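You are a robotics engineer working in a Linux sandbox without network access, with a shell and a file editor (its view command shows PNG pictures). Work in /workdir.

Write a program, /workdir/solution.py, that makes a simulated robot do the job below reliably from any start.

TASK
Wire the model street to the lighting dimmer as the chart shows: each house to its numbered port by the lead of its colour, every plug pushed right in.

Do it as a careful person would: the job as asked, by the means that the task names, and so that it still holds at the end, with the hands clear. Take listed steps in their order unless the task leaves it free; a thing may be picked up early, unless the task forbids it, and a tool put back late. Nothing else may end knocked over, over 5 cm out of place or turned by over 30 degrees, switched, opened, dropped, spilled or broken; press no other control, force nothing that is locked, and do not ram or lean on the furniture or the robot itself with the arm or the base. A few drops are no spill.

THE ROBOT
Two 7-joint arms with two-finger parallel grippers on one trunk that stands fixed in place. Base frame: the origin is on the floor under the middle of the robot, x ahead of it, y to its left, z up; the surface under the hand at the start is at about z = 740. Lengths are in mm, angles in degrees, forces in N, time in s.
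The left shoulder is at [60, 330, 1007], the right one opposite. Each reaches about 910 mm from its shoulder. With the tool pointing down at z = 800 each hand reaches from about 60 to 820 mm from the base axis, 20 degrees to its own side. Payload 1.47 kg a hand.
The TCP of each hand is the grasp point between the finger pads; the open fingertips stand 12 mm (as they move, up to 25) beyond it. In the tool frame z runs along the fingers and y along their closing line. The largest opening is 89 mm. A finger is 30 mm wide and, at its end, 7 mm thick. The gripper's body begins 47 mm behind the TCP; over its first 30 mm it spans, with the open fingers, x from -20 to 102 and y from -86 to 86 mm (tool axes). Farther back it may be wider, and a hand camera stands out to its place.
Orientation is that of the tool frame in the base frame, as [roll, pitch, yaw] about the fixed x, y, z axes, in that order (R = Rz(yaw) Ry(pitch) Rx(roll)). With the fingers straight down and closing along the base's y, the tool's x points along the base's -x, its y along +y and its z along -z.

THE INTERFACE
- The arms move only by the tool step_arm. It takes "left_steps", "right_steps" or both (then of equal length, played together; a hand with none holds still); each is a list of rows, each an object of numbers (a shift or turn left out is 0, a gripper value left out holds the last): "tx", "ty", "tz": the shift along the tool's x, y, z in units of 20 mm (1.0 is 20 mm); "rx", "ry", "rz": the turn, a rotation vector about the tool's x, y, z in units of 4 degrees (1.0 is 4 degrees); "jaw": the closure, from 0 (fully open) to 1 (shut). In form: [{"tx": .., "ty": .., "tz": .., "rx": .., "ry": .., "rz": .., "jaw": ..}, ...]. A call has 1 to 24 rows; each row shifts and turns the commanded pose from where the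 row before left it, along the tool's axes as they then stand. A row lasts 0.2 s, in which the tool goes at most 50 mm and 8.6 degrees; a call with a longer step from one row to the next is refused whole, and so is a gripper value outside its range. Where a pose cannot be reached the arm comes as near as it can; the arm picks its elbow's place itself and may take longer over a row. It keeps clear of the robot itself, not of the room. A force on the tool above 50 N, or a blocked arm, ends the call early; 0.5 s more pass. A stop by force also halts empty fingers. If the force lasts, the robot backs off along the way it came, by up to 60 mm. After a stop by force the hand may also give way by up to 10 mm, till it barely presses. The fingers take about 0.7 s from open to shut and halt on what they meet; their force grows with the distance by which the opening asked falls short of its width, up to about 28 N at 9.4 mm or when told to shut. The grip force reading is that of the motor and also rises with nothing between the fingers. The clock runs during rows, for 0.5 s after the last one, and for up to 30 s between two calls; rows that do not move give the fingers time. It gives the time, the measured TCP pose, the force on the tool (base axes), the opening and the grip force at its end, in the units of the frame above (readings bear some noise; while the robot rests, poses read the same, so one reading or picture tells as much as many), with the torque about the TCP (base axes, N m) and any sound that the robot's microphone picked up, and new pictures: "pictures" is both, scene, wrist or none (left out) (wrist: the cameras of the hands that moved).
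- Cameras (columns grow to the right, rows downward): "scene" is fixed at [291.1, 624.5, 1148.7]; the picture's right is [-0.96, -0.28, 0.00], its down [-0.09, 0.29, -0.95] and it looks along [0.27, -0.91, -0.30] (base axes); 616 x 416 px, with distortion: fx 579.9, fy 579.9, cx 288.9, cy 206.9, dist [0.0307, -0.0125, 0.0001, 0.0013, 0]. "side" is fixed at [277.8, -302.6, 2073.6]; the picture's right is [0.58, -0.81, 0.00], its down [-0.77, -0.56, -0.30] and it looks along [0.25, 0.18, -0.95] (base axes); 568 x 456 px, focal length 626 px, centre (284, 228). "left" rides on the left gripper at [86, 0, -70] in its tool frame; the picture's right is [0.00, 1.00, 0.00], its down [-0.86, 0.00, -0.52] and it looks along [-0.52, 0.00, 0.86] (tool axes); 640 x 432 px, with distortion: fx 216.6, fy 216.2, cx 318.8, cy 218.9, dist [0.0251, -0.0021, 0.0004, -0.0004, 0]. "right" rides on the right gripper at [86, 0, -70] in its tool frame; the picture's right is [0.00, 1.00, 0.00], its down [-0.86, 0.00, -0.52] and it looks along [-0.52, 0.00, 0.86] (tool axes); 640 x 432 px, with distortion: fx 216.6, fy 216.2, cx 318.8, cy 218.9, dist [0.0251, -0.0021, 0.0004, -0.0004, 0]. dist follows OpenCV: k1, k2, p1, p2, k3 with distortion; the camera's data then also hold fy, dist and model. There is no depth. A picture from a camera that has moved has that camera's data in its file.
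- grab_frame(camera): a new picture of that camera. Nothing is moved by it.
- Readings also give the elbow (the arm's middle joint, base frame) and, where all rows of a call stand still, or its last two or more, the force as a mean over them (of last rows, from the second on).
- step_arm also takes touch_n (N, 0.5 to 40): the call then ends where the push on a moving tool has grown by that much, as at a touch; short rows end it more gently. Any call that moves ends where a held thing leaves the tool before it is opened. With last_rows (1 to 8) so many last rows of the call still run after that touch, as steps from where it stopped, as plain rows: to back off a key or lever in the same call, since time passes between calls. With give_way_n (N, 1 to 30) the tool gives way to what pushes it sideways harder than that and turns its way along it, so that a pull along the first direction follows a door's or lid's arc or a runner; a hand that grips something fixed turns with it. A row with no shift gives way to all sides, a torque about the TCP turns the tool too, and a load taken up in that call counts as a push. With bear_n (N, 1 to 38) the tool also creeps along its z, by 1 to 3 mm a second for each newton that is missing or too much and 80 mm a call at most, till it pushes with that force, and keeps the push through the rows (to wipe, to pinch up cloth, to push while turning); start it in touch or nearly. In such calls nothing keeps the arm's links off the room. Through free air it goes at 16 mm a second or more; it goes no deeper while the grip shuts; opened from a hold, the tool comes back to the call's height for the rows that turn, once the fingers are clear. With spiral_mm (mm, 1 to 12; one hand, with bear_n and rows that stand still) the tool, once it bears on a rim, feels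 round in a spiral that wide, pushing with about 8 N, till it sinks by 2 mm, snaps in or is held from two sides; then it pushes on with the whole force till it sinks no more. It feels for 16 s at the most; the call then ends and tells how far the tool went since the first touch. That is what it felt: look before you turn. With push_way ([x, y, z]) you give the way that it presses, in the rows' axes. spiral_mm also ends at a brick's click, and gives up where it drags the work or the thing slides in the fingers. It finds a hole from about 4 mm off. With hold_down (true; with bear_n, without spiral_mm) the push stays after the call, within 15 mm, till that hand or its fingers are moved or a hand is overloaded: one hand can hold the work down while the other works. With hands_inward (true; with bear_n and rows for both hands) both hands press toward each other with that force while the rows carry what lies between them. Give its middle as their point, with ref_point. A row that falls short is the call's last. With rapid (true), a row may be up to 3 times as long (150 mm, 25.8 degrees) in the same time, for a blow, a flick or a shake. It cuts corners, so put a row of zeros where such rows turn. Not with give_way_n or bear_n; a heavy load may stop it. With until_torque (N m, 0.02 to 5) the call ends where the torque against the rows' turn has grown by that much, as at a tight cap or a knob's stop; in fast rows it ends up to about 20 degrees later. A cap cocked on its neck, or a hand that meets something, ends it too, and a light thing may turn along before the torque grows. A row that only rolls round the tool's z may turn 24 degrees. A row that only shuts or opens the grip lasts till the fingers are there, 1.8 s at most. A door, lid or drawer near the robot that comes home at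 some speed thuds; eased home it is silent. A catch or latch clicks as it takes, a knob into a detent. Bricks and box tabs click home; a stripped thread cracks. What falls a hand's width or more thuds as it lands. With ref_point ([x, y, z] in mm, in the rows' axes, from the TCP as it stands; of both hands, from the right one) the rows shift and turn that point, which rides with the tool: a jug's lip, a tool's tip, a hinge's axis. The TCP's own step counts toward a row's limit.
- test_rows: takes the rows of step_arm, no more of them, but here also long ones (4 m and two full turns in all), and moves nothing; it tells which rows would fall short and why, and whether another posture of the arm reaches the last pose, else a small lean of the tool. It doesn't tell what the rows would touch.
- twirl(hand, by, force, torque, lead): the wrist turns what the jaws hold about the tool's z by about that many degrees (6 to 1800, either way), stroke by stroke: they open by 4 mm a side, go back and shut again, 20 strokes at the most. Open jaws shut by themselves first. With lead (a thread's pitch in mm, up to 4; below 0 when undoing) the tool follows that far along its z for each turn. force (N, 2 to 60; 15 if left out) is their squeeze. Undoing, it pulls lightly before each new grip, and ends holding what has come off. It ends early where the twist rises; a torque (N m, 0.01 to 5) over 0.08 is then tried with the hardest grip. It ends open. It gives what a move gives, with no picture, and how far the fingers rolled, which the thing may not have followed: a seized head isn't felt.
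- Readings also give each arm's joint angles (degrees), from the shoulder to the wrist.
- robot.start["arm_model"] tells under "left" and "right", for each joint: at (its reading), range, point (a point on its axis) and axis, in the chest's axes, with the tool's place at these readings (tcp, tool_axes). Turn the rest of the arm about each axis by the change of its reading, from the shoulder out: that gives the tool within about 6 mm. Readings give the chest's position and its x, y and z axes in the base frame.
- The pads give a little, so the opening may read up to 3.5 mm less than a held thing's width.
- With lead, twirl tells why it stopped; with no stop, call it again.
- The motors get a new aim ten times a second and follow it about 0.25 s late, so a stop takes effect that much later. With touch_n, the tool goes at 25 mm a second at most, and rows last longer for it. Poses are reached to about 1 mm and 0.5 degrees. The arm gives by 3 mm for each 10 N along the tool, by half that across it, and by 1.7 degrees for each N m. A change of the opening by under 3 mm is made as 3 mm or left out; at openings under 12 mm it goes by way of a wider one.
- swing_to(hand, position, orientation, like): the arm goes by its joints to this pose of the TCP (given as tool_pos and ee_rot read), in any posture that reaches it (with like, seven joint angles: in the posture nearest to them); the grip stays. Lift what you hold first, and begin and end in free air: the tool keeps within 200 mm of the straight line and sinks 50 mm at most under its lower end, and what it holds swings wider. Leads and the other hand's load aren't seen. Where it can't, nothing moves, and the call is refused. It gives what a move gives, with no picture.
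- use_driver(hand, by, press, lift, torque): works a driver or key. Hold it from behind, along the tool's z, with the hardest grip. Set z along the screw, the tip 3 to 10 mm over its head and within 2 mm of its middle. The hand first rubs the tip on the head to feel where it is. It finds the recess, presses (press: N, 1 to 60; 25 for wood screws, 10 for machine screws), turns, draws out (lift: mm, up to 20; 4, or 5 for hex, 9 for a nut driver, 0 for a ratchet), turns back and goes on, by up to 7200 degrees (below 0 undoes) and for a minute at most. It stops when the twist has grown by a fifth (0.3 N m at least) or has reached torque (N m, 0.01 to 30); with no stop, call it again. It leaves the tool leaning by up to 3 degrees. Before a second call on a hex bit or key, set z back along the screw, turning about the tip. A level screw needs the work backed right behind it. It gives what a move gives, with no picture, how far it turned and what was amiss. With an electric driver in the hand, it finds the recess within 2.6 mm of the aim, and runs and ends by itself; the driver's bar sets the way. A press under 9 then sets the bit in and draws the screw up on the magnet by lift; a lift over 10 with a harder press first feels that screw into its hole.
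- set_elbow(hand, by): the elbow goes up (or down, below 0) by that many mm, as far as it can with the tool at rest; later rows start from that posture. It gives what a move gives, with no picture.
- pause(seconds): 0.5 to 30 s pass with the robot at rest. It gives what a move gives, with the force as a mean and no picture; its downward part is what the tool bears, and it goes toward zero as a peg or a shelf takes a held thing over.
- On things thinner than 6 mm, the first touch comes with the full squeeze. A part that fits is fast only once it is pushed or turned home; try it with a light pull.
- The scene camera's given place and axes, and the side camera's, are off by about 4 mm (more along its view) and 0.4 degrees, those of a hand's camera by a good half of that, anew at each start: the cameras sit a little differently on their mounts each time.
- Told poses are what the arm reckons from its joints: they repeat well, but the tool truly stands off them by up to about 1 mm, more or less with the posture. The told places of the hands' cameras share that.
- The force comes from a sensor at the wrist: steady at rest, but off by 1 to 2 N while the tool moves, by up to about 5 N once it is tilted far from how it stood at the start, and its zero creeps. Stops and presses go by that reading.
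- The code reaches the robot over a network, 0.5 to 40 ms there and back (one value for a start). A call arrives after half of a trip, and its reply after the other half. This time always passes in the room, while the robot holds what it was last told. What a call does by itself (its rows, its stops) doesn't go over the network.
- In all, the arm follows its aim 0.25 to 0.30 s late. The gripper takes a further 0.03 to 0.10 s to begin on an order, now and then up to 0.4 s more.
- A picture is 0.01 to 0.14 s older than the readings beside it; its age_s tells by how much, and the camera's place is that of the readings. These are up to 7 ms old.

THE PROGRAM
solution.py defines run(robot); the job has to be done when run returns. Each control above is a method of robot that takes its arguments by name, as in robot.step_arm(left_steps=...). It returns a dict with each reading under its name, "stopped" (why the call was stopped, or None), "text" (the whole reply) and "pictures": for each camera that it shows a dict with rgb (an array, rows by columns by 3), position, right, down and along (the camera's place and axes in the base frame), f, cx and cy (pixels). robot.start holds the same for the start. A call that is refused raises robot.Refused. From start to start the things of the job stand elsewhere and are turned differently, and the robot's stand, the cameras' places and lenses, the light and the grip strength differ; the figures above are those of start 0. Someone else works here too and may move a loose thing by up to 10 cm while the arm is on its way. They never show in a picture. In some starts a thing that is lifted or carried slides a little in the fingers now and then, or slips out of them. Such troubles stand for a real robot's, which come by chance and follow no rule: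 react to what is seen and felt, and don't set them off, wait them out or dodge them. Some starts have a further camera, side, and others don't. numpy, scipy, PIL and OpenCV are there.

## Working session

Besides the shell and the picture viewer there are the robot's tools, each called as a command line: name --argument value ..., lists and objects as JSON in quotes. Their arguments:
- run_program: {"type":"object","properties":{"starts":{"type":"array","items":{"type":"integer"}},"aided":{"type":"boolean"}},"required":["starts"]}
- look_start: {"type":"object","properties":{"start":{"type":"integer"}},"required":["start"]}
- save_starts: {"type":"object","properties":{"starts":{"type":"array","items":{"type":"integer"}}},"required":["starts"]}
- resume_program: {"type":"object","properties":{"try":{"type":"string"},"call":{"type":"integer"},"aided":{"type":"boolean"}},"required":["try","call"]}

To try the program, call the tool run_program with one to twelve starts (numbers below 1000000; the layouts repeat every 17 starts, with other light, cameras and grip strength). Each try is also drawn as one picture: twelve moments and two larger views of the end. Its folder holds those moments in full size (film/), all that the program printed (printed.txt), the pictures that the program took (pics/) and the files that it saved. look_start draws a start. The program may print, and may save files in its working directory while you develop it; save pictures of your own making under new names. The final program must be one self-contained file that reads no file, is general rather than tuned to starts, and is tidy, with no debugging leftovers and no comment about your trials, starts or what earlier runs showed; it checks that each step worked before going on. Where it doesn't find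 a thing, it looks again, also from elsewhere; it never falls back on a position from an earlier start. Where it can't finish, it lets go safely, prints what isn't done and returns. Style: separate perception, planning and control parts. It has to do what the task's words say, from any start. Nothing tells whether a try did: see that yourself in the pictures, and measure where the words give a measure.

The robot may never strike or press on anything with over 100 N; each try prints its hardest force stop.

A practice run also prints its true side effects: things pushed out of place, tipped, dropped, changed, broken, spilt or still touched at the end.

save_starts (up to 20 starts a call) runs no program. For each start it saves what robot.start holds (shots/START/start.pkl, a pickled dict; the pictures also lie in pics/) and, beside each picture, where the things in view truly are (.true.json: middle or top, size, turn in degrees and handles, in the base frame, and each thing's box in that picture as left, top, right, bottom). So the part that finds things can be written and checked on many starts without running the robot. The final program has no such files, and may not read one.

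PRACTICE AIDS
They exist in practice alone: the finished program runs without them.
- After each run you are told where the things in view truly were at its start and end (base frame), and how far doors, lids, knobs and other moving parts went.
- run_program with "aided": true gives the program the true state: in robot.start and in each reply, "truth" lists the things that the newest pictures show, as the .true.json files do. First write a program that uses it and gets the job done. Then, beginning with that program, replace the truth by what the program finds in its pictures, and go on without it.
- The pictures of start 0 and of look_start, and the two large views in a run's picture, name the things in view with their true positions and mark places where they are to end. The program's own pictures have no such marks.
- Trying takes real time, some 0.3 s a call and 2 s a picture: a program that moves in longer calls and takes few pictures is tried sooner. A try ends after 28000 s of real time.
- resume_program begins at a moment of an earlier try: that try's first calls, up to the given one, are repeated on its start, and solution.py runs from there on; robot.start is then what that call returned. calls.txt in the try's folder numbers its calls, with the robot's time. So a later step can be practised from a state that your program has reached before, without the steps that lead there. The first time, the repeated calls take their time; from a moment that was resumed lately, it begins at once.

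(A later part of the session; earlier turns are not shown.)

run_program --starts '[200,201,202,203,204,205,206,207,208,209,210,211]'

```text
start 200: the program ran to its end; ended at 511 s after 253 calls; force stops 0; side effects: none; picture: runs/032_start200/film.png
truly, at the start (base frame, mm): red lead middle [467.0, 107.0, 742.0]; red jack plug middle [505.0, -17.0, 746.0], turned -173.0 degrees; red jack plug middle [459.0, -22.0, 746.0], turned -173.0 degrees; yellow lead middle [622.0, -296.0, 742.0]; yellow jack plug middle [617.0, -167.0, 746.0], turned -7.0 degrees; yellow jack plug middle [661.0, -173.0, 746.0], turned -7.0 degrees; green lead middle [597.0, 56.0, 742.0]; green jack plug middle [622.0, -74.0, 746.0], turned 169.0 degrees; green jack plug middle [578.0, -66.0, 746.0], turned 169.0 degrees; blue lead middle [397.0, -361.0, 728.0]; blue jack plug middle [432.0, -238.0, 746.0], turned -32.0 degrees; blue jack plug middle [473.0, -263.0, 746.0], turned -32.0 degrees; flat card box inner wall middle [573.0, 194.0, 741.0], turned to 0.0 degrees (shut 90.0, open 0.0); flat card box wall top middle [573.0, 221.0, 741.0], turned to -0.0 degrees (shut 90.0, open 0.0); flat card box left front ear middle [467.0, 248.0, 741.0], turned to -0.0 degrees (shut 90.0, open 0.0); flat card box front wall middle [573.0, 249.0, 741.0], turned to -0.0 degrees (shut 90.0, open 0.0)
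truly, at the end (base frame, mm): red lead middle [561.0, -90.0, 754.0]; red jack plug middle [657.0, 66.0, 774.0], turned -90.0 degrees; red jack plug middle [657.0, -246.0, 774.0], turned -90.0 degrees; yellow lead middle [644.0, -117.0, 761.0]; yellow jack plug middle [657.0, -196.0, 774.0], turned -91.0 degrees; yellow jack plug middle [657.0, 6.0, 774.0], turned -90.0 degrees; green lead middle [556.0, -202.0, 752.0]; green jack plug middle [657.0, -54.0, 774.0], turned -90.0 degrees; green jack plug middle [657.0, -346.0, 774.0], turned -90.0 degrees; blue lead middle [554.0, -207.0, 756.0]; blue jack plug middle [657.0, -114.0, 774.0], turned -90.0 degrees; blue jack plug middle [657.0, -296.0, 774.0], turned -90.0 degrees; flat card box inner wall middle [573.0, 194.0, 741.0], turned to 0.0 degrees (shut 90.0, open 0.0); wiring chart middle [939.0, -96.0, 873.0], turned -101.0 degrees; flat card box wall top middle [573.0, 221.0, 741.0], turned to 0.0 degrees (shut 90.0, open 0.0)
truly, parts that move: flat card box inner wall turns from 90 (shut) to 0 (open) degrees: 0 at the start, 0 to 0 on the way, 0 at the end; flat card box wall top turns from 90 (shut) to 0 (open) degrees: -0 at the start, -0 to -0 on the way, 0 at the end; flat card box left front ear turns from 90 (shut) to 0 (open) degrees: -0 at the start, -0 to -0 on the way, 0 at the end; flat card box front wall turns from 90 (shut) to 0 (open) degrees: -0 at the start, -0 to -0 on the way, -0 at the end; flat card box right front ear turns from 90 (shut) to 0 (open) degrees: -0 at the start, -0 to -0 on the way, 0 at the end

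start 201: the program ran to its end; ended at 531 s after 262 calls; force stops 0; side effects: none; picture: runs/032_start201/film.png
truly, at the start (base frame, mm): red lead middle [475.0, 100.0, 742.0]; red jack plug middle [490.0, -21.0, 746.0], turned 179.0 degrees; red jack plug middle [444.0, -20.0, 746.0], turned 179.0 degrees; yellow lead middle [562.0, -409.0, 742.0]; yellow jack plug middle [597.0, -285.0, 746.0], turned -26.0 degrees; yellow jack plug middle [638.0, -304.0, 746.0], turned -26.0 degrees; green lead middle [623.0, 77.0, 742.0]; green jack plug middle [640.0, -51.0, 746.0], turned 178.0 degrees; green jack plug middle [595.0, -49.0, 746.0], turned 177.0 degrees; blue lead middle [533.0, -274.0, 742.0]; blue jack plug middle [486.0, -165.0, 746.0], turned 31.0 degrees; blue jack plug middle [525.0, -142.0, 746.0], turned 31.0 degrees; flat card box inner wall middle [573.0, 194.0, 741.0], turned to -0.0 degrees (shut 90.0, open 0.0); flat card box left front ear middle [467.0, 248.0, 741.0], turned to -0.0 degrees (shut 90.0, open 0.0); flat card box wall top middle [573.0, 222.0, 741.0], turned to -0.0 degrees (shut 90.0, open 0.0); flat card box front wall middle [573.0, 249.0, 741.0], turned to 0.0 degrees (shut 90.0, open 0.0)
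truly, at the end (base frame, mm): red lead middle [594.0, -69.0, 752.0]; red jack plug middle [657.0, -246.0, 774.0], turned -90.0 degrees; red jack plug middle [657.0, 66.0, 774.0], turned -90.0 degrees; yellow lead middle [612.0, -120.0, 768.0]; yellow jack plug middle [657.0, 6.0, 774.0], turned -90.0 degrees; yellow jack plug middle [657.0, -196.0, 774.0], turned -90.0 degrees; green lead middle [557.0, -196.0, 753.0]; green jack plug middle [657.0, -54.0, 774.0], turned -90.0 degrees; green jack plug middle [657.0, -346.0, 774.0], turned -90.0 degrees; blue lead middle [571.0, -235.0, 752.0]; blue jack plug middle [657.0, -114.0, 774.0], turned -90.0 degrees; blue jack plug middle [657.0, -296.0, 774.0], turned -90.0 degrees; wiring chart middle [909.0, -198.0, 873.0], turned -92.0 degrees; flat card box inner wall middle [573.0, 194.0, 741.0], turned to 0.0 degrees (shut 90.0, open 0.0); flat card box wall top middle [573.0, 222.0, 741.0], turned to 0.0 degrees (shut 90.0, open 0.0)
truly, parts that move: flat card box inner wall turns from 90 (shut) to 0 (open) degrees: -0 at the start, -0 to -0 on the way, 0 at the end; flat card box left front ear turns from 90 (shut) to 0 (open) degrees: -0 at the start, -0 to -0 on the way, 0 at the end; flat card box wall top turns from 90 (shut) to 0 (open) degrees: -0 at the start, -0 to -0 on the way, 0 at the end; flat card box front wall turns from 90 (shut) to 0 (open) degrees: 0 at the start, 0 to 0 on the way, -0 at the end; flat card box right front ear turns from 90 (shut) to 0 (open) degrees: -0 at the start, -0 to -0 on the way, 0 at the end

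start 202: the program ran to its end; ended at 573 s after 272 calls; force stops 0; side effects: none; picture: runs/032_start202/film.png
truly, at the start (base frame, mm): red lead middle [517.0, -95.0, 742.0]; red jack plug middle [482.0, -220.0, 746.0], turned 154.0 degrees; red jack plug middle [441.0, -200.0, 746.0], turned 154.0 degrees; yellow lead middle [575.0, -487.0, 742.0]; yellow jack plug middle [529.0, -366.0, 746.0], turned 11.0 degrees; yellow jack plug middle [573.0, -358.0, 746.0], turned 11.0 degrees; green lead middle [623.0, -67.0, 742.0]; green jack plug middle [638.0, -195.0, 746.0], turned 176.0 degrees; green jack plug middle [592.0, -192.0, 746.0], turned 176.0 degrees; blue lead middle [467.0, -501.0, 742.0]; blue jack plug middle [439.0, -375.0, 746.0], turned 2.0 degrees; blue jack plug middle [485.0, -373.0, 746.0], turned 2.0 degrees; flat card box left front ear middle [467.0, 148.0, 741.0], turned to -0.0 degrees (shut 90.0, open 0.0); flat card box inner wall middle [573.0, 94.0, 741.0], turned to 0.0 degrees (shut 90.0, open 0.0); flat card box wall top middle [573.0, 121.0, 741.0], turned to -0.0 degrees (shut 90.0, open 0.0); flat card box front wall middle [573.0, 149.0, 741.0], turned to -0.0 degrees (shut 90.0, open 0.0)
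truly, at the end (base frame, mm): red lead middle [573.0, -188.0, 769.0]; red jack plug middle [657.0, -346.0, 774.0], turned -90.0 degrees; red jack plug middle [657.0, -34.0, 774.0], turned -90.0 degrees; yellow lead middle [563.0, -186.0, 751.0]; yellow jack plug middle [657.0, -94.0, 774.0], turned -90.0 degrees; yellow jack plug middle [657.0, -296.0, 774.0], turned -90.0 degrees; green lead middle [563.0, -277.0, 756.0]; green jack plug middle [657.0, -154.0, 774.0], turned -90.0 degrees; green jack plug middle [657.0, -446.0, 774.0], turned -90.0 degrees; blue lead middle [537.0, -306.0, 753.0]; blue jack plug middle [657.0, -214.0, 774.0], turned -90.0 degrees; blue jack plug middle [657.0, -396.0, 774.0], turned -90.0 degrees; flat card box inner wall middle [573.0, 94.0, 741.0], turned to 0.0 degrees (shut 90.0, open 0.0); flat card box wall top middle [573.0, 121.0, 741.0], turned to -0.0 degrees (shut 90.0, open 0.0)
truly, parts that move: flat card box left front ear turns from 90 (shut) to 0 (open) degrees: -0 at the start, -0 to -0 on the way, -0 at the end; flat card box inner wall turns from 90 (shut) to 0 (open) degrees: 0 at the start, 0 to 0 on the way, 0 at the end; flat card box wall top turns from 90 (shut) to 0 (open) degrees: -0 at the start, -0 to -0 on the way, -0 at the end; flat card box front wall turns from 90 (shut) to 0 (open) degrees: -0 at the start, -0 to -0 on the way, -0 at the end; flat card box right front ear turns from 90 (shut) to 0 (open) degrees: -0 at the start, -0 to -0 on the way, -0 at the end

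start 203: the program ran to its end; ended at 554 s after 262 calls; force stops 0; side effects: none; picture: runs/032_start203/film.png
truly, at the start (base frame, mm): red lead middle [479.0, 126.0, 742.0]; red jack plug middle [523.0, 1.0, 746.0], turned 171.0 degrees; red jack plug middle [478.0, 8.0, 746.0], turned 171.0 degrees; yellow lead middle [548.0, -358.0, 742.0]; yellow jack plug middle [572.0, -228.0, 746.0], turned -38.0 degrees; yellow jack plug middle [607.0, -255.0, 746.0], turned -38.0 degrees; green lead middle [604.0, 79.0, 742.0]; green jack plug middle [610.0, -52.0, 746.0], turned 150.0 degrees; green jack plug middle [571.0, -30.0, 746.0], turned 150.0 degrees; blue lead middle [473.0, -439.0, 743.0]; blue jack plug middle [446.0, -335.0, 746.0], turned 13.0 degrees; blue jack plug middle [490.0, -325.0, 746.0], turned 13.0 degrees; flat card box inner wall middle [573.0, 194.0, 741.0], turned to 0.0 degrees (shut 90.0, open 0.0); flat card box left front ear middle [467.0, 248.0, 741.0], turned to -0.0 degrees (shut 90.0, open 0.0); flat card box wall top middle [573.0, 221.0, 741.0], turned to 0.0 degrees (shut 90.0, open 0.0); flat card box front wall middle [573.0, 249.0, 741.0], turned to -0.0 degrees (shut 90.0, open 0.0)
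truly, at the end (base frame, mm): red lead middle [589.0, -87.0, 761.0]; red jack plug middle [657.0, -246.0, 774.0], turned -90.0 degrees; red jack plug middle [657.0, 66.0, 774.0], turned -90.0 degrees; yellow lead middle [561.0, -111.0, 755.0]; yellow jack plug middle [657.0, 6.0, 774.0], turned -90.0 degrees; yellow jack plug middle [657.0, -196.0, 774.0], turned -90.0 degrees; green lead middle [557.0, -196.0, 751.0]; green jack plug middle [657.0, -54.0, 774.0], turned -90.0 degrees; green jack plug middle [657.0, -346.0, 774.0], turned -90.0 degrees; blue lead middle [628.0, -149.0, 762.0]; blue jack plug middle [657.0, -296.0, 774.0], turned -90.0 degrees; blue jack plug middle [657.0, -114.0, 774.0], turned -90.0 degrees; wiring chart middle [923.0, -163.0, 873.0], turned -73.0 degrees; flat card box inner wall middle [573.0, 194.0, 741.0], turned to 0.0 degrees (shut 90.0, open 0.0); flat card box wall top middle [573.0, 221.0, 741.0], turned to 0.0 degrees (shut 90.0, open 0.0)
truly, parts that move: flat card box inner wall turns from 90 (shut) to 0 (open) degrees: 0 at the start, 0 to 0 on the way, 0 at the end; flat card box left front ear turns from 90 (shut) to 0 (open) degrees: -0 at the start, -0 to -0 on the way, -0 at the end; flat card box wall top turns from 90 (shut) to 0 (open) degrees: 0 at the start, 0 to 0 on the way, 0 at the end; flat card box front wall turns from 90 (shut) to 0 (open) degrees: -0 at the start, -0 to -0 on the way, -0 at the end; flat card box right front ear turns from 90 (shut) to 0 (open) degrees: -0 at the start, -0 to -0 on the way, -0 at the end

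start 204: the program ran to its end; ended at 636 s after 282 calls; force stops 0; side effects: none; picture: runs/032_start204/film.png
truly, at the start (base frame, mm): red lead middle [512.0, 50.0, 742.0]; red jack plug middle [488.0, -76.0, 746.0], turned 159.0 degrees; red jack plug middle [446.0, -60.0, 746.0], turned 159.0 degrees; yellow lead middle [581.0, -378.0, 743.0]; yellow jack plug middle [605.0, -250.0, 746.0], turned -21.0 degrees; yellow jack plug middle [649.0, -267.0, 746.0], turned -21.0 degrees; green lead middle [608.0, -46.0, 742.0]; green jack plug middle [635.0, -172.0, 746.0], turned -178.0 degrees; green jack plug middle [590.0, -174.0, 746.0], turned -178.0 degrees; blue lead middle [546.0, -273.0, 742.0]; blue jack plug middle [482.0, -161.0, 746.0], turned 20.0 degrees; blue jack plug middle [525.0, -146.0, 746.0], turned 20.0 degrees; flat card box left front ear middle [467.0, 248.0, 741.0], turned to -0.0 degrees (shut 90.0, open 0.0); flat card box inner wall middle [573.0, 194.0, 741.0], turned to 0.0 degrees (shut 90.0, open 0.0); flat card box wall top middle [573.0, 221.0, 741.0], turned to -0.0 degrees (shut 90.0, open 0.0); flat card box front wall middle [573.0, 249.0, 741.0], turned to -0.0 degrees (shut 90.0, open 0.0)
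truly, at the end (base frame, mm): red lead middle [606.0, -90.0, 766.0]; red jack plug middle [657.0, -246.0, 774.0], turned -90.0 degrees; red jack plug middle [657.0, 66.0, 774.0], turned -90.0 degrees; yellow lead middle [589.0, -103.0, 758.0]; yellow jack plug middle [657.0, 6.0, 774.0], turned -90.0 degrees; yellow jack plug middle [657.0, -196.0, 774.0], turned -90.0 degrees; green lead middle [556.0, -196.0, 755.0]; green jack plug middle [657.0, -54.0, 774.0], turned -90.0 degrees; green jack plug middle [657.0, -346.0, 774.0], turned -90.0 degrees; blue lead middle [576.0, -242.0, 751.0]; blue jack plug middle [657.0, -114.0, 774.0], turned -90.0 degrees; blue jack plug middle [657.0, -296.0, 774.0], turned -90.0 degrees; wiring chart middle [904.0, -116.0, 873.0], turned -80.0 degrees; flat card box inner wall middle [573.0, 194.0, 741.0], turned to 0.0 degrees (shut 90.0, open 0.0); flat card box wall top middle [573.0, 221.0, 741.0], turned to -0.0 degrees (shut 90.0, open 0.0)
truly, parts that move: flat card box left front ear turns from 90 (shut) to 0 (open) degrees: -0 at the start, -0 to -0 on the way, -0 at the end; flat card box inner wall turns from 90 (shut) to 0 (open) degrees: 0 at the start, 0 to 0 on the way, 0 at the end; flat card box wall top turns from 90 (shut) to 0 (open) degrees: -0 at the start, -0 to -0 on the way, -0 at the end; flat card box front wall turns from 90 (shut) to 0 (open) degrees: -0 at the start, -0 to -0 on the way, -0 at the end; flat card box right front ear turns from 90 (shut) to 0 (open) degrees: -0 at the start, -0 to -0 on the way, -0 at the end

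start 205: the program ran to its end; ended at 562 s after 277 calls; force stops 0; side effects: none; picture: runs/032_start205/film.png
truly, at the start (base frame, mm): red lead middle [409.0, 61.0, 742.0]; red jack plug middle [443.0, -64.0, 746.0], turned -175.0 degrees; red jack plug middle [398.0, -68.0, 746.0], turned -175.0 degrees; yellow lead middle [594.0, -299.0, 743.0]; yellow jack plug middle [564.0, -192.0, 746.0], turned 35.0 degrees; yellow jack plug middle [600.0, -167.0, 746.0], turned 34.0 degrees; green lead middle [569.0, 43.0, 742.0]; green jack plug middle [553.0, -89.0, 746.0], turned 151.0 degrees; green jack plug middle [514.0, -66.0, 746.0], turned 151.0 degrees; blue lead middle [476.0, -364.0, 742.0]; blue jack plug middle [424.0, -246.0, 746.0], turned 13.0 degrees; blue jack plug middle [469.0, -235.0, 746.0], turned 13.0 degrees; flat card box inner wall middle [523.0, 194.0, 741.0], turned to 0.0 degrees (shut 90.0, open 0.0); flat card box wall top middle [523.0, 221.0, 741.0], turned to -0.0 degrees (shut 90.0, open 0.0); flat card box front wall middle [523.0, 249.0, 741.0], turned to -0.0 degrees (shut 90.0, open 0.0); flat card box left front ear middle [417.0, 248.0, 741.0], turned to -0.0 degrees (shut 90.0, open 0.0)
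truly, at the end (base frame, mm): red lead middle [511.0, -88.0, 755.0]; red jack plug middle [607.0, 66.0, 774.0], turned -90.0 degrees; red jack plug middle [607.0, -246.0, 774.0], turned -90.0 degrees; yellow lead middle [589.0, -106.0, 759.0]; yellow jack plug middle [607.0, -196.0, 774.0], turned -90.0 degrees; yellow jack plug middle [607.0, 6.0, 774.0], turned -90.0 degrees; green lead middle [514.0, -192.0, 752.0]; green jack plug middle [607.0, -54.0, 774.0], turned -90.0 degrees; green jack plug middle [607.0, -346.0, 774.0], turned -90.0 degrees; blue lead middle [551.0, -225.0, 763.0]; blue jack plug middle [607.0, -114.0, 774.0], turned -90.0 degrees; blue jack plug middle [607.0, -296.0, 774.0], turned -90.0 degrees; wiring chart middle [860.0, -168.0, 873.0], turned -96.0 degrees; flat card box inner wall middle [523.0, 194.0, 741.0], turned to 0.0 degrees (shut 90.0, open 0.0); flat card box wall top middle [523.0, 221.0, 741.0], turned to -0.0 degrees (shut 90.0, open 0.0)
truly, parts that move: flat card box inner wall turns from 90 (shut) to 0 (open) degrees: 0 at the start, 0 to 0 on the way, 0 at the end; flat card box wall top turns from 90 (shut) to 0 (open) degrees: -0 at the start, -0 to -0 on the way, -0 at the end; flat card box front wall turns from 90 (shut) to 0 (open) degrees: -0 at the start, -0 to -0 on the way, -0 at the end; flat card box left front ear turns from 90 (shut) to 0 (open) degrees: -0 at the start, -0 to -0 on the way, -0 at the end; flat card box right front ear turns from 90 (shut) to 0 (open) degrees: -0 at the start, -0 to -0 on the way, -0 at the end
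Trying again: the fingers do not hold what they should.

start 206: the program ran to its end; ended at 613 s after 286 calls; force stops 0; side effects: none; picture: runs/032_start206/film.png
truly, at the start (base frame, mm): red lead middle [509.0, 64.0, 742.0]; red jack plug middle [498.0, -64.0, 746.0], turned 165.0 degrees; red jack plug middle [454.0, -53.0, 746.0], turned 165.0 degrees; yellow lead middle [622.0, -395.0, 742.0]; yellow jack plug middle [560.0, -289.0, 746.0], turned 33.0 degrees; yellow jack plug middle [597.0, -265.0, 746.0], turned 33.0 degrees; green lead middle [638.0, 111.0, 743.0]; green jack plug middle [647.0, -22.0, 746.0], turned 157.0 degrees; green jack plug middle [605.0, -4.0, 746.0], turned 157.0 degrees; blue lead middle [468.0, -421.0, 742.0]; blue jack plug middle [436.0, -296.0, 746.0], turned -9.0 degrees; blue jack plug middle [480.0, -303.0, 746.0], turned -9.0 degrees; flat card box inner wall middle [573.0, 194.0, 741.0], turned to -0.0 degrees (shut 90.0, open 0.0); flat card box left front ear middle [467.0, 248.0, 741.0], turned to -0.0 degrees (shut 90.0, open 0.0); flat card box wall top middle [573.0, 221.0, 741.0], turned to -0.0 degrees (shut 90.0, open 0.0); flat card box front wall middle [573.0, 249.0, 741.0], turned to -0.0 degrees (shut 90.0, open 0.0)
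truly, at the end (base frame, mm): red lead middle [562.0, -93.0, 758.0]; red jack plug middle [657.0, 66.0, 774.0], turned -90.0 degrees; red jack plug middle [657.0, -246.0, 774.0], turned -90.0 degrees; yellow lead middle [575.0, -104.0, 755.0]; yellow jack plug middle [657.0, 6.0, 774.0], turned -90.0 degrees; yellow jack plug middle [657.0, -196.0, 774.0], turned -90.0 degrees; green lead middle [556.0, -202.0, 752.0]; green jack plug middle [657.0, -54.0, 774.0], turned -90.0 degrees; green jack plug middle [657.0, -346.0, 774.0], turned -90.0 degrees; blue lead middle [567.0, -218.0, 755.0]; blue jack plug middle [657.0, -114.0, 774.0], turned -90.0 degrees; blue jack plug middle [657.0, -296.0, 774.0], turned -90.0 degrees; flat card box inner wall middle [573.0, 194.0, 741.0], turned to 0.0 degrees (shut 90.0, open 0.0); flat card box wall top middle [573.0, 221.0, 741.0], turned to 0.0 degrees (shut 90.0, open 0.0)
truly, parts that move: flat card box inner wall turns from 90 (shut) to 0 (open) degrees: -0 at the start, -0 to -0 on the way, 0 at the end; flat card box left front ear turns from 90 (shut) to 0 (open) degrees: -0 at the start, -0 to -0 on the way, 0 at the end; flat card box wall top turns from 90 (shut) to 0 (open) degrees: -0 at the start, -0 to -0 on the way, 0 at the end; flat card box front wall turns from 90 (shut) to 0 (open) degrees: -0 at the start, -0 to -0 on the way, -0 at the end; flat card box right front ear turns from 90 (shut) to 0 (open) degrees: -0 at the start, -0 to -0 on the way, 0 at the end

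start 207: the program ran to its end; ended at 519 s after 266 calls; force stops 0; side effects: none; picture: runs/032_start207/film.png
truly, at the start (base frame, mm): red lead middle [518.0, 20.0, 743.0]; red jack plug middle [494.0, -110.0, 746.0], turned 168.0 degrees; red jack plug middle [457.0, -89.0, 746.0], turned 160.0 degrees; yellow lead middle [600.0, -419.0, 742.0]; yellow jack plug middle [602.0, -307.0, 746.0], turned 13.0 degrees; yellow jack plug middle [646.0, -297.0, 746.0], turned 13.0 degrees; green lead middle [559.0, -19.0, 742.0]; green jack plug middle [593.0, -142.0, 746.0], turned -179.0 degrees; green jack plug middle [548.0, -149.0, 746.0], turned -178.0 degrees; blue lead middle [482.0, -382.0, 742.0]; blue jack plug middle [433.0, -262.0, 746.0], turned 12.0 degrees; blue jack plug middle [478.0, -253.0, 746.0], turned 12.0 degrees; flat card box inner wall middle [573.0, 194.0, 741.0], turned to 0.0 degrees (shut 90.0, open 0.0); flat card box left front ear middle [467.0, 248.0, 741.0], turned to -0.0 degrees (shut 90.0, open 0.0); flat card box wall top middle [573.0, 221.0, 741.0], turned to -0.0 degrees (shut 90.0, open 0.0); flat card box front wall middle [573.0, 249.0, 741.0], turned to -0.0 degrees (shut 90.0, open 0.0)
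truly, at the end (base frame, mm): red lead middle [590.0, -75.0, 756.0]; red jack plug middle [656.0, -246.0, 774.0], turned -90.0 degrees; red jack plug middle [657.0, 66.0, 774.0], turned -89.0 degrees; yellow lead middle [613.0, -135.0, 756.0]; yellow jack plug middle [657.0, 6.0, 774.0], turned -90.0 degrees; yellow jack plug middle [657.0, -196.0, 774.0], turned -91.0 degrees; green lead middle [556.0, -202.0, 752.0]; green jack plug middle [657.0, -54.0, 774.0], turned -90.0 degrees; green jack plug middle [657.0, -346.0, 774.0], turned -90.0 degrees; blue lead middle [622.0, -217.0, 760.0]; blue jack plug middle [657.0, -296.0, 774.0], turned -90.0 degrees; blue jack plug middle [657.0, -114.0, 774.0], turned -90.0 degrees; flat card box inner wall middle [573.0, 194.0, 741.0], turned to 0.0 degrees (shut 90.0, open 0.0); wiring chart middle [919.0, -254.0, 873.0], turned -101.0 degrees; flat card box wall top middle [573.0, 221.0, 741.0], turned to -0.0 degrees (shut 90.0, open 0.0)
truly, parts that move: flat card box inner wall turns from 90 (shut) to 0 (open) degrees: 0 at the start, 0 to 0 on the way, 0 at the end; flat card box left front ear turns from 90 (shut) to 0 (open) degrees: -0 at the start, -0 to -0 on the way, -0 at the end; flat card box wall top turns from 90 (shut) to 0 (open) degrees: -0 at the start, -0 to -0 on the way, -0 at the end; flat card box front wall turns from 90 (shut) to 0 (open) degrees: -0 at the start, -0 to -0 on the way, -0 at the end; flat card box right front ear turns from 90 (shut) to 0 (open) degrees: -0 at the start, -0 to -0 on the way, -0 at the end

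start 208: the program ran to its end; ended at 476 s after 246 calls; force stops 0; side effects: none; picture: runs/032_start208/film.png
truly, at the start (base frame, mm): red lead middle [462.0, 62.0, 742.0]; red jack plug middle [500.0, -61.0, 746.0], turned -173.0 degrees; red jack plug middle [455.0, -66.0, 746.0], turned -173.0 degrees; yellow lead middle [623.0, -421.0, 742.0]; yellow jack plug middle [544.0, -318.0, 746.0], turned 27.0 degrees; yellow jack plug middle [584.0, -297.0, 746.0], turned 27.0 degrees; green lead middle [535.0, -48.0, 742.0]; green jack plug middle [510.0, -158.0, 746.0], turned -178.0 degrees; green jack plug middle [465.0, -159.0, 746.0], turned -178.0 degrees; blue lead middle [477.0, -463.0, 742.0]; blue jack plug middle [440.0, -341.0, 746.0], turned 8.0 degrees; blue jack plug middle [485.0, -334.0, 746.0], turned 8.0 degrees; flat card box left front ear middle [467.0, 198.0, 741.0], turned to -0.0 degrees (shut 90.0, open 0.0); flat card box inner wall middle [573.0, 144.0, 741.0], turned to 0.0 degrees (shut 90.0, open 0.0); flat card box wall top middle [573.0, 171.0, 741.0], turned to -0.0 degrees (shut 90.0, open 0.0)
truly, at the end (base frame, mm): red lead middle [560.0, -140.0, 764.0]; red jack plug middle [657.0, 16.0, 774.0], turned -90.0 degrees; red jack plug middle [657.0, -296.0, 774.0], turned -90.0 degrees; yellow lead middle [579.0, -170.0, 756.0]; yellow jack plug middle [657.0, -44.0, 774.0], turned -90.0 degrees; yellow jack plug middle [657.0, -246.0, 774.0], turned -90.0 degrees; green lead middle [567.0, -241.0, 760.0]; green jack plug middle [657.0, -396.0, 774.0], turned -90.0 degrees; green jack plug middle [657.0, -104.0, 774.0], turned -90.0 degrees; blue lead middle [563.0, -254.0, 754.0];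 blue jack plug middle [657.0, -164.0, 774.0], turned -90.0 degrees; blue jack plug middle [657.0, -346.0, 774.0], turned -90.0 degrees; flat card box inner wall middle [573.0, 144.0, 741.0], turned to 0.0 degrees (shut 90.0, open 0.0); wiring chart middle [937.0, -135.0, 873.0], turned -95.0 degrees; flat card box wall top middle [573.0, 171.0, 741.0], turned to 0.0 degrees (shut 90.0, open 0.0)
truly, parts that move: flat card box left front ear turns from 90 (shut) to 0 (open) degrees: -0 at the start, -0 to -0 on the way, 0 at the end; flat card box inner wall turns from 90 (shut) to 0 (open) degrees: 0 at the start, 0 to 0 on the way, 0 at the end; flat card box wall top turns from 90 (shut) to 0 (open) degrees: -0 at the start, -0 to -0 on the way, 0 at the end; flat card box front wall turns from 90 (shut) to 0 (open) degrees: -0 at the start, -0 to -0 on the way, -0 at the end; flat card box right front ear turns from 90 (shut) to 0 (open) degrees: -0 at the start, -0 to -0 on the way, 0 at the end

start 209: the program ran to its end; ended at 619 s after 289 calls; force stops 0; side effects: none; picture: runs/032_start209/film.png
truly, at the start (base frame, mm): red lead middle [454.0, 34.0, 742.0]; red jack plug middle [500.0, -87.0, 746.0], turned -169.0 degrees; red jack plug middle [455.0, -95.0, 746.0], turned -169.0 degrees; yellow lead middle [517.0, -396.0, 742.0]; yellow jack plug middle [482.0, -271.0, 746.0], turned 6.0 degrees; yellow jack plug middle [527.0, -267.0, 746.0], turned 6.0 degrees; green lead middle [620.0, -7.0, 742.0]; green jack plug middle [628.0, -139.0, 746.0], turned 161.0 degrees; green jack plug middle [585.0, -125.0, 746.0], turned 161.0 degrees; blue lead middle [528.0, -304.0, 743.0]; blue jack plug middle [479.0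, -184.0, 746.0], turned 10.0 degrees; blue jack plug middle [525.0, -175.0, 746.0], turned 11.0 degrees; flat card box inner wall middle [573.0, 194.0, 741.0], turned to 0.0 degrees (shut 90.0, open 0.0); flat card box wall top middle [573.0, 221.0, 741.0], turned to -0.0 degrees (shut 90.0, open 0.0); flat card box left front ear middle [467.0, 248.0, 741.0], turned to -0.0 degrees (shut 90.0, open 0.0); flat card box front wall middle [573.0, 249.0, 741.0], turned to -0.0 degrees (shut 90.0, open 0.0)
truly, at the end (base frame, mm): red lead middle [587.0, -72.0, 754.0]; red jack plug middle [657.0, -246.0, 774.0], turned -90.0 degrees; red jack plug middle [657.0, 66.0, 774.0], turned -90.0 degrees; yellow lead middle [574.0, -111.0, 757.0]; yellow jack plug middle [657.0, -196.0, 774.0], turned -90.0 degrees; yellow jack plug middle [657.0, 6.0, 774.0], turned -90.0 degrees; green lead middle [556.0, -201.0, 755.0]; green jack plug middle [657.0, -54.0, 774.0], turned -90.0 degrees; green jack plug middle [657.0, -346.0, 774.0], turned -90.0 degrees; blue lead middle [541.0, -218.0, 751.0]; blue jack plug middle [657.0, -114.0, 774.0], turned -90.0 degrees; blue jack plug middle [657.0, -296.0, 774.0], turned -90.0 degrees; wiring chart middle [877.0, -126.0, 873.0], turned -90.0 degrees; flat card box inner wall middle [573.0, 194.0, 741.0], turned to 0.0 degrees (shut 90.0, open 0.0); flat card box wall top middle [573.0, 221.0, 741.0], turned to -0.0 degrees (shut 90.0, open 0.0)
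truly, parts that move: flat card box inner wall turns from 90 (shut) to 0 (open) degrees: 0 at the start, 0 to 0 on the way, 0 at the end; flat card box wall top turns from 90 (shut) to 0 (open) degrees: -0 at the start, -0 to -0 on the way, -0 at the end; flat card box left front ear turns from 90 (shut) to 0 (open) degrees: -0 at the start, -0 to -0 on the way, -0 at the end; flat card box front wall turns from 90 (shut) to 0 (open) degrees: -0 at the start, -0 to -0 on the way, -0 at the end; flat card box right front ear turns from 90 (shut) to 0 (open) degrees: -0 at the start, -0 to -0 on the way, -0 at the end

start 210: the program ran to its end; ended at 529 s after 264 calls; force stops 0; side effects: none; picture: runs/032_start210/film.png
truly, at the start (base frame, mm): red lead middle [363.0, 21.0, 740.0]; red jack plug middle [440.0, -82.0, 746.0], turned -153.0 degrees; red jack plug middle [399.0, -103.0, 746.0], turned -153.0 degrees; yellow lead middle [583.0, -408.0, 742.0]; yellow jack plug middle [526.0, -292.0, 746.0], turned 16.0 degrees; yellow jack plug middle [569.0, -280.0, 746.0], turned 16.0 degrees; green lead middle [589.0, 46.0, 742.0]; green jack plug middle [602.0, -86.0, 746.0], turned 157.0 degrees; green jack plug middle [561.0, -69.0, 746.0], turned 157.0 degrees; blue lead middle [418.0, -337.0, 742.0]; blue jack plug middle [383.0, -213.0, 746.0], turned 5.0 degrees; blue jack plug middle [429.0, -209.0, 746.0], turned 5.0 degrees; flat card box inner wall middle [523.0, 194.0, 741.0], turned to 0.0 degrees (shut 90.0, open 0.0); flat card box left front ear middle [417.0, 248.0, 741.0], turned to -0.0 degrees (shut 90.0, open 0.0); flat card box wall top middle [523.0, 221.0, 741.0], turned to -0.0 degrees (shut 90.0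, open 0.0); flat card box front wall middle [523.0, 249.0, 741.0], turned to -0.0 degrees (shut 90.0, open 0.0)
truly, at the end (base frame, mm): red lead middle [510.0, -90.0, 758.0]; red jack plug middle [607.0, 66.0, 774.0], turned -90.0 degrees; red jack plug middle [607.0, -246.0, 774.0], turned -90.0 degrees; yellow lead middle [520.0, -108.0, 753.0]; yellow jack plug middle [607.0, 6.0, 774.0], turned -90.0 degrees; yellow jack plug middle [607.0, -196.0, 774.0], turned -90.0 degrees; green lead middle [539.0, -219.0, 756.0]; green jack plug middle [607.0, -54.0, 774.0], turned -90.0 degrees; green jack plug middle [607.0, -346.0, 774.0], turned -90.0 degrees; blue lead middle [572.0, -195.0, 767.0]; blue jack plug middle [607.0, -296.0, 774.0], turned -90.0 degrees; blue jack plug middle [607.0, -114.0, 774.0], turned -90.0 degrees; wiring chart middle [859.0, -150.0, 873.0], turned -96.0 degrees; flat card box inner wall middle [523.0, 194.0, 741.0], turned to 0.0 degrees (shut 90.0, open 0.0); flat card box wall top middle [523.0, 221.0, 741.0], turned to -0.0 degrees (shut 90.0, open 0.0)
truly, parts that move: flat card box inner wall turns from 90 (shut) to 0 (open) degrees: 0 at the start, 0 to 0 on the way, 0 at the end; flat card box left front ear turns from 90 (shut) to 0 (open) degrees: -0 at the start, -0 to -0 on the way, -0 at the end; flat card box wall top turns from 90 (shut) to 0 (open) degrees: -0 at the start, -0 to -0 on the way, -0 at the end; flat card box front wall turns from 90 (shut) to 0 (open) degrees: -0 at the start, -0 to -0 on the way, -0 at the end; flat card box right front ear turns from 90 (shut) to 0 (open) degrees: -0 at the start, -0 to -0 on the way, -0 at the end

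start 211: the program ran to its end; ended at 962 s after 423 calls; force stops 0; side effects: none; picture: runs/032_start211/film.png
truly, at the start (base frame, mm): red lead middle [540.0, 80.0, 743.0]; red jack plug middle [514.0, -47.0, 746.0], turned 158.0 degrees; red jack plug middle [471.0, -27.0, 746.0], turned 160.0 degrees; yellow lead middle [562.0, -421.0, 743.0]; yellow jack plug middle [549.0, -294.0, 746.0], turned -26.0 degrees; yellow jack plug middle [589.0, -313.0, 746.0], turned -26.0 degrees; green lead middle [502.0, 53.0, 743.0]; green jack plug middle [602.0, -31.0, 746.0], turned -141.0 degrees; green jack plug middle [566.0, -58.0, 746.0], turned -143.0 degrees; blue lead middle [601.0, -339.0, 742.0]; blue jack plug middle [582.0, -211.0, 746.0], turned -2.0 degrees; blue jack plug middle [628.0, -212.0, 746.0], turned -2.0 degrees; flat card box inner wall middle [573.0, 194.0, 741.0], turned to 0.0 degrees (shut 90.0, open 0.0); flat card box left front ear middle [467.0, 248.0, 741.0], turned to -0.0 degrees (shut 90.0, open 0.0); flat card box wall top middle [573.0, 221.0, 741.0], turned to -0.0 degrees (shut 90.0, open 0.0); flat card box front wall middle [573.0, 249.0, 741.0], turned to -0.0 degrees (shut 90.0, open 0.0)
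truly, at the end (base frame, mm): red lead middle [616.0, -71.0, 753.0]; red jack plug middle [657.0, -246.0, 774.0], turned -90.0 degrees; red jack plug middle [657.0, 66.0, 774.0], turned -90.0 degrees; yellow lead middle [570.0, -117.0, 756.0]; yellow jack plug middle [657.0, 6.0, 774.0], turned -90.0 degrees; yellow jack plug middle [657.0, -196.0, 774.0], turned -90.0 degrees; green lead middle [556.0, -195.0, 754.0]; green jack plug middle [657.0, -54.0, 774.0], turned -90.0 degrees; green jack plug middle [657.0, -346.0, 774.0], turned -90.0 degrees; blue lead middle [571.0, -233.0, 750.0]; blue jack plug middle [657.0, -114.0, 774.0], turned -90.0 degrees; blue jack plug middle [657.0, -296.0, 774.0], turned -90.0 degrees; wiring chart middle [917.0, -225.0, 873.0], turned -101.0 degrees; flat card box inner wall middle [573.0, 194.0, 741.0], turned to 0.0 degrees (shut 90.0, open 0.0); flat card box wall top middle [573.0, 221.0, 741.0], turned to -0.0 degrees (shut 90.0, open 0.0)
truly, parts that move: flat card box inner wall turns from 90 (shut) to 0 (open) degrees: 0 at the start, 0 to 0 on the way, 0 at the end; flat card box left front ear turns from 90 (shut) to 0 (open) degrees: -0 at the start, -0 to -0 on the way, -0 at the end; flat card box wall top turns from 90 (shut) to 0 (open) degrees: -0 at the start, -0 to -0 on the way, -0 at the end; flat card box front wall turns from 90 (shut) to 0 (open) degrees: -0 at the start, -0 to -0 on the way, -0 at the end; flat card box right front ear turns from 90 (shut) to 0 (open) degrees: -0 at the start, -0 to -0 on the way, -0 at the end
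Trying again: the fingers landed on something.
Trying again: the fingers landed on something.
Trying again: the fingers landed on something.
Trying again: the arm has no room to move the yellow plug.
Trying again: the arm has no room to move the yellow plug.
```

View /workdir/runs/032_start211/film.png

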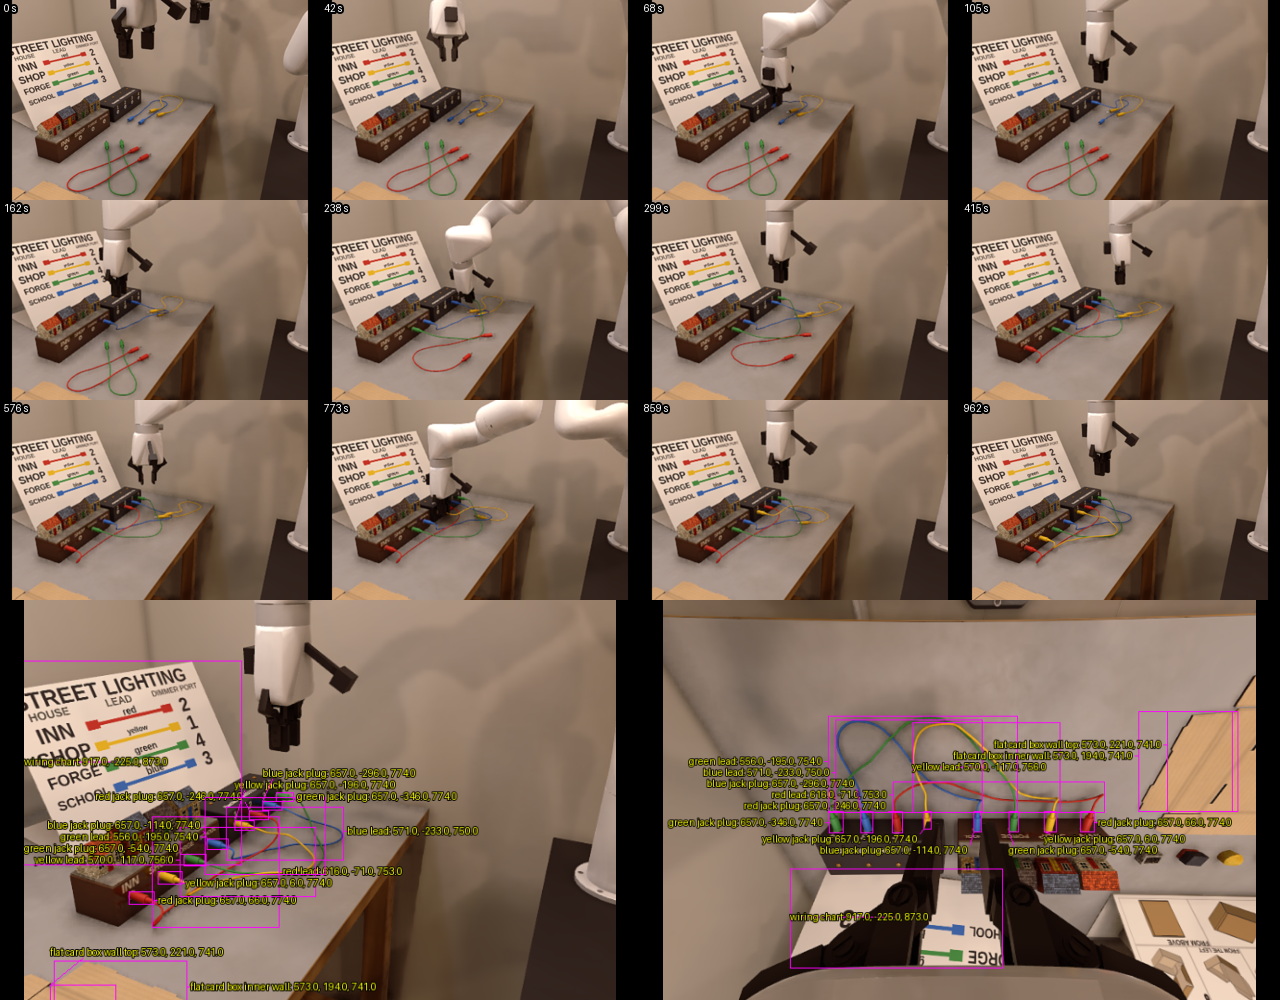

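```bash
cd /workdir && ls runs/032_start211 runs/032_start211/pics | head -80; sed -n 1,12p runs/032_start211/calls.txt | cut -c1-220
```

```text
runs/032_start211:
calls.txt
film
film.png
pics
printed.txt
solution.py

runs/032_start211/pics:
000_left.json
000_left.png
000_right.json
000_right.png
000_scene.json
000_scene.png
000_side.json
000_side.png
005_right.json
005_right.png
007_right.json
007_right.png
011_right.json
011_right.png
020_right.json
020_right.png
024_right.json
024_right.png
032_right.json
032_right.png
037_right.json
037_right.png
068_right.json
068_right.png
073_right.json
073_right.png
102_right.json
102_right.png
105_right.json
105_right.png
133_right.json
133_right.png
136_right.json
136_right.png
161_right.json
161_right.png
166_right.json
166_right.png
177_right.json
177_right.png
180_right.json
180_right.png
203_right.json
203_right.png
207_right.json
207_right.png
231_right.json
231_right.png
235_right.json
235_right.png
243_right.json
243_right.png
248_right.json
248_right.png
256_right.json
256_right.png
260_right.json
260_right.png
265_right.json
265_right.png
273_right.json
273_right.png
276_right.json
276_right.png
281_right.json
281_right.png
286_right.json
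286_right.png
291_right.json
291_right.png
295_right.json
1 2.7 s step_arm
2 7.8 s swing_to
3 10.4 s swing_to
4 10.4 s grab_frame
5 11.8 s step_arm
6 11.9 s grab_frame
7 18.8 s step_arm
8 20.2 s step_arm
9 20.3 s grab_frame
10 21.5 s step_arm
11 24.1 s swing_to
12 25.8 s swing_to
```

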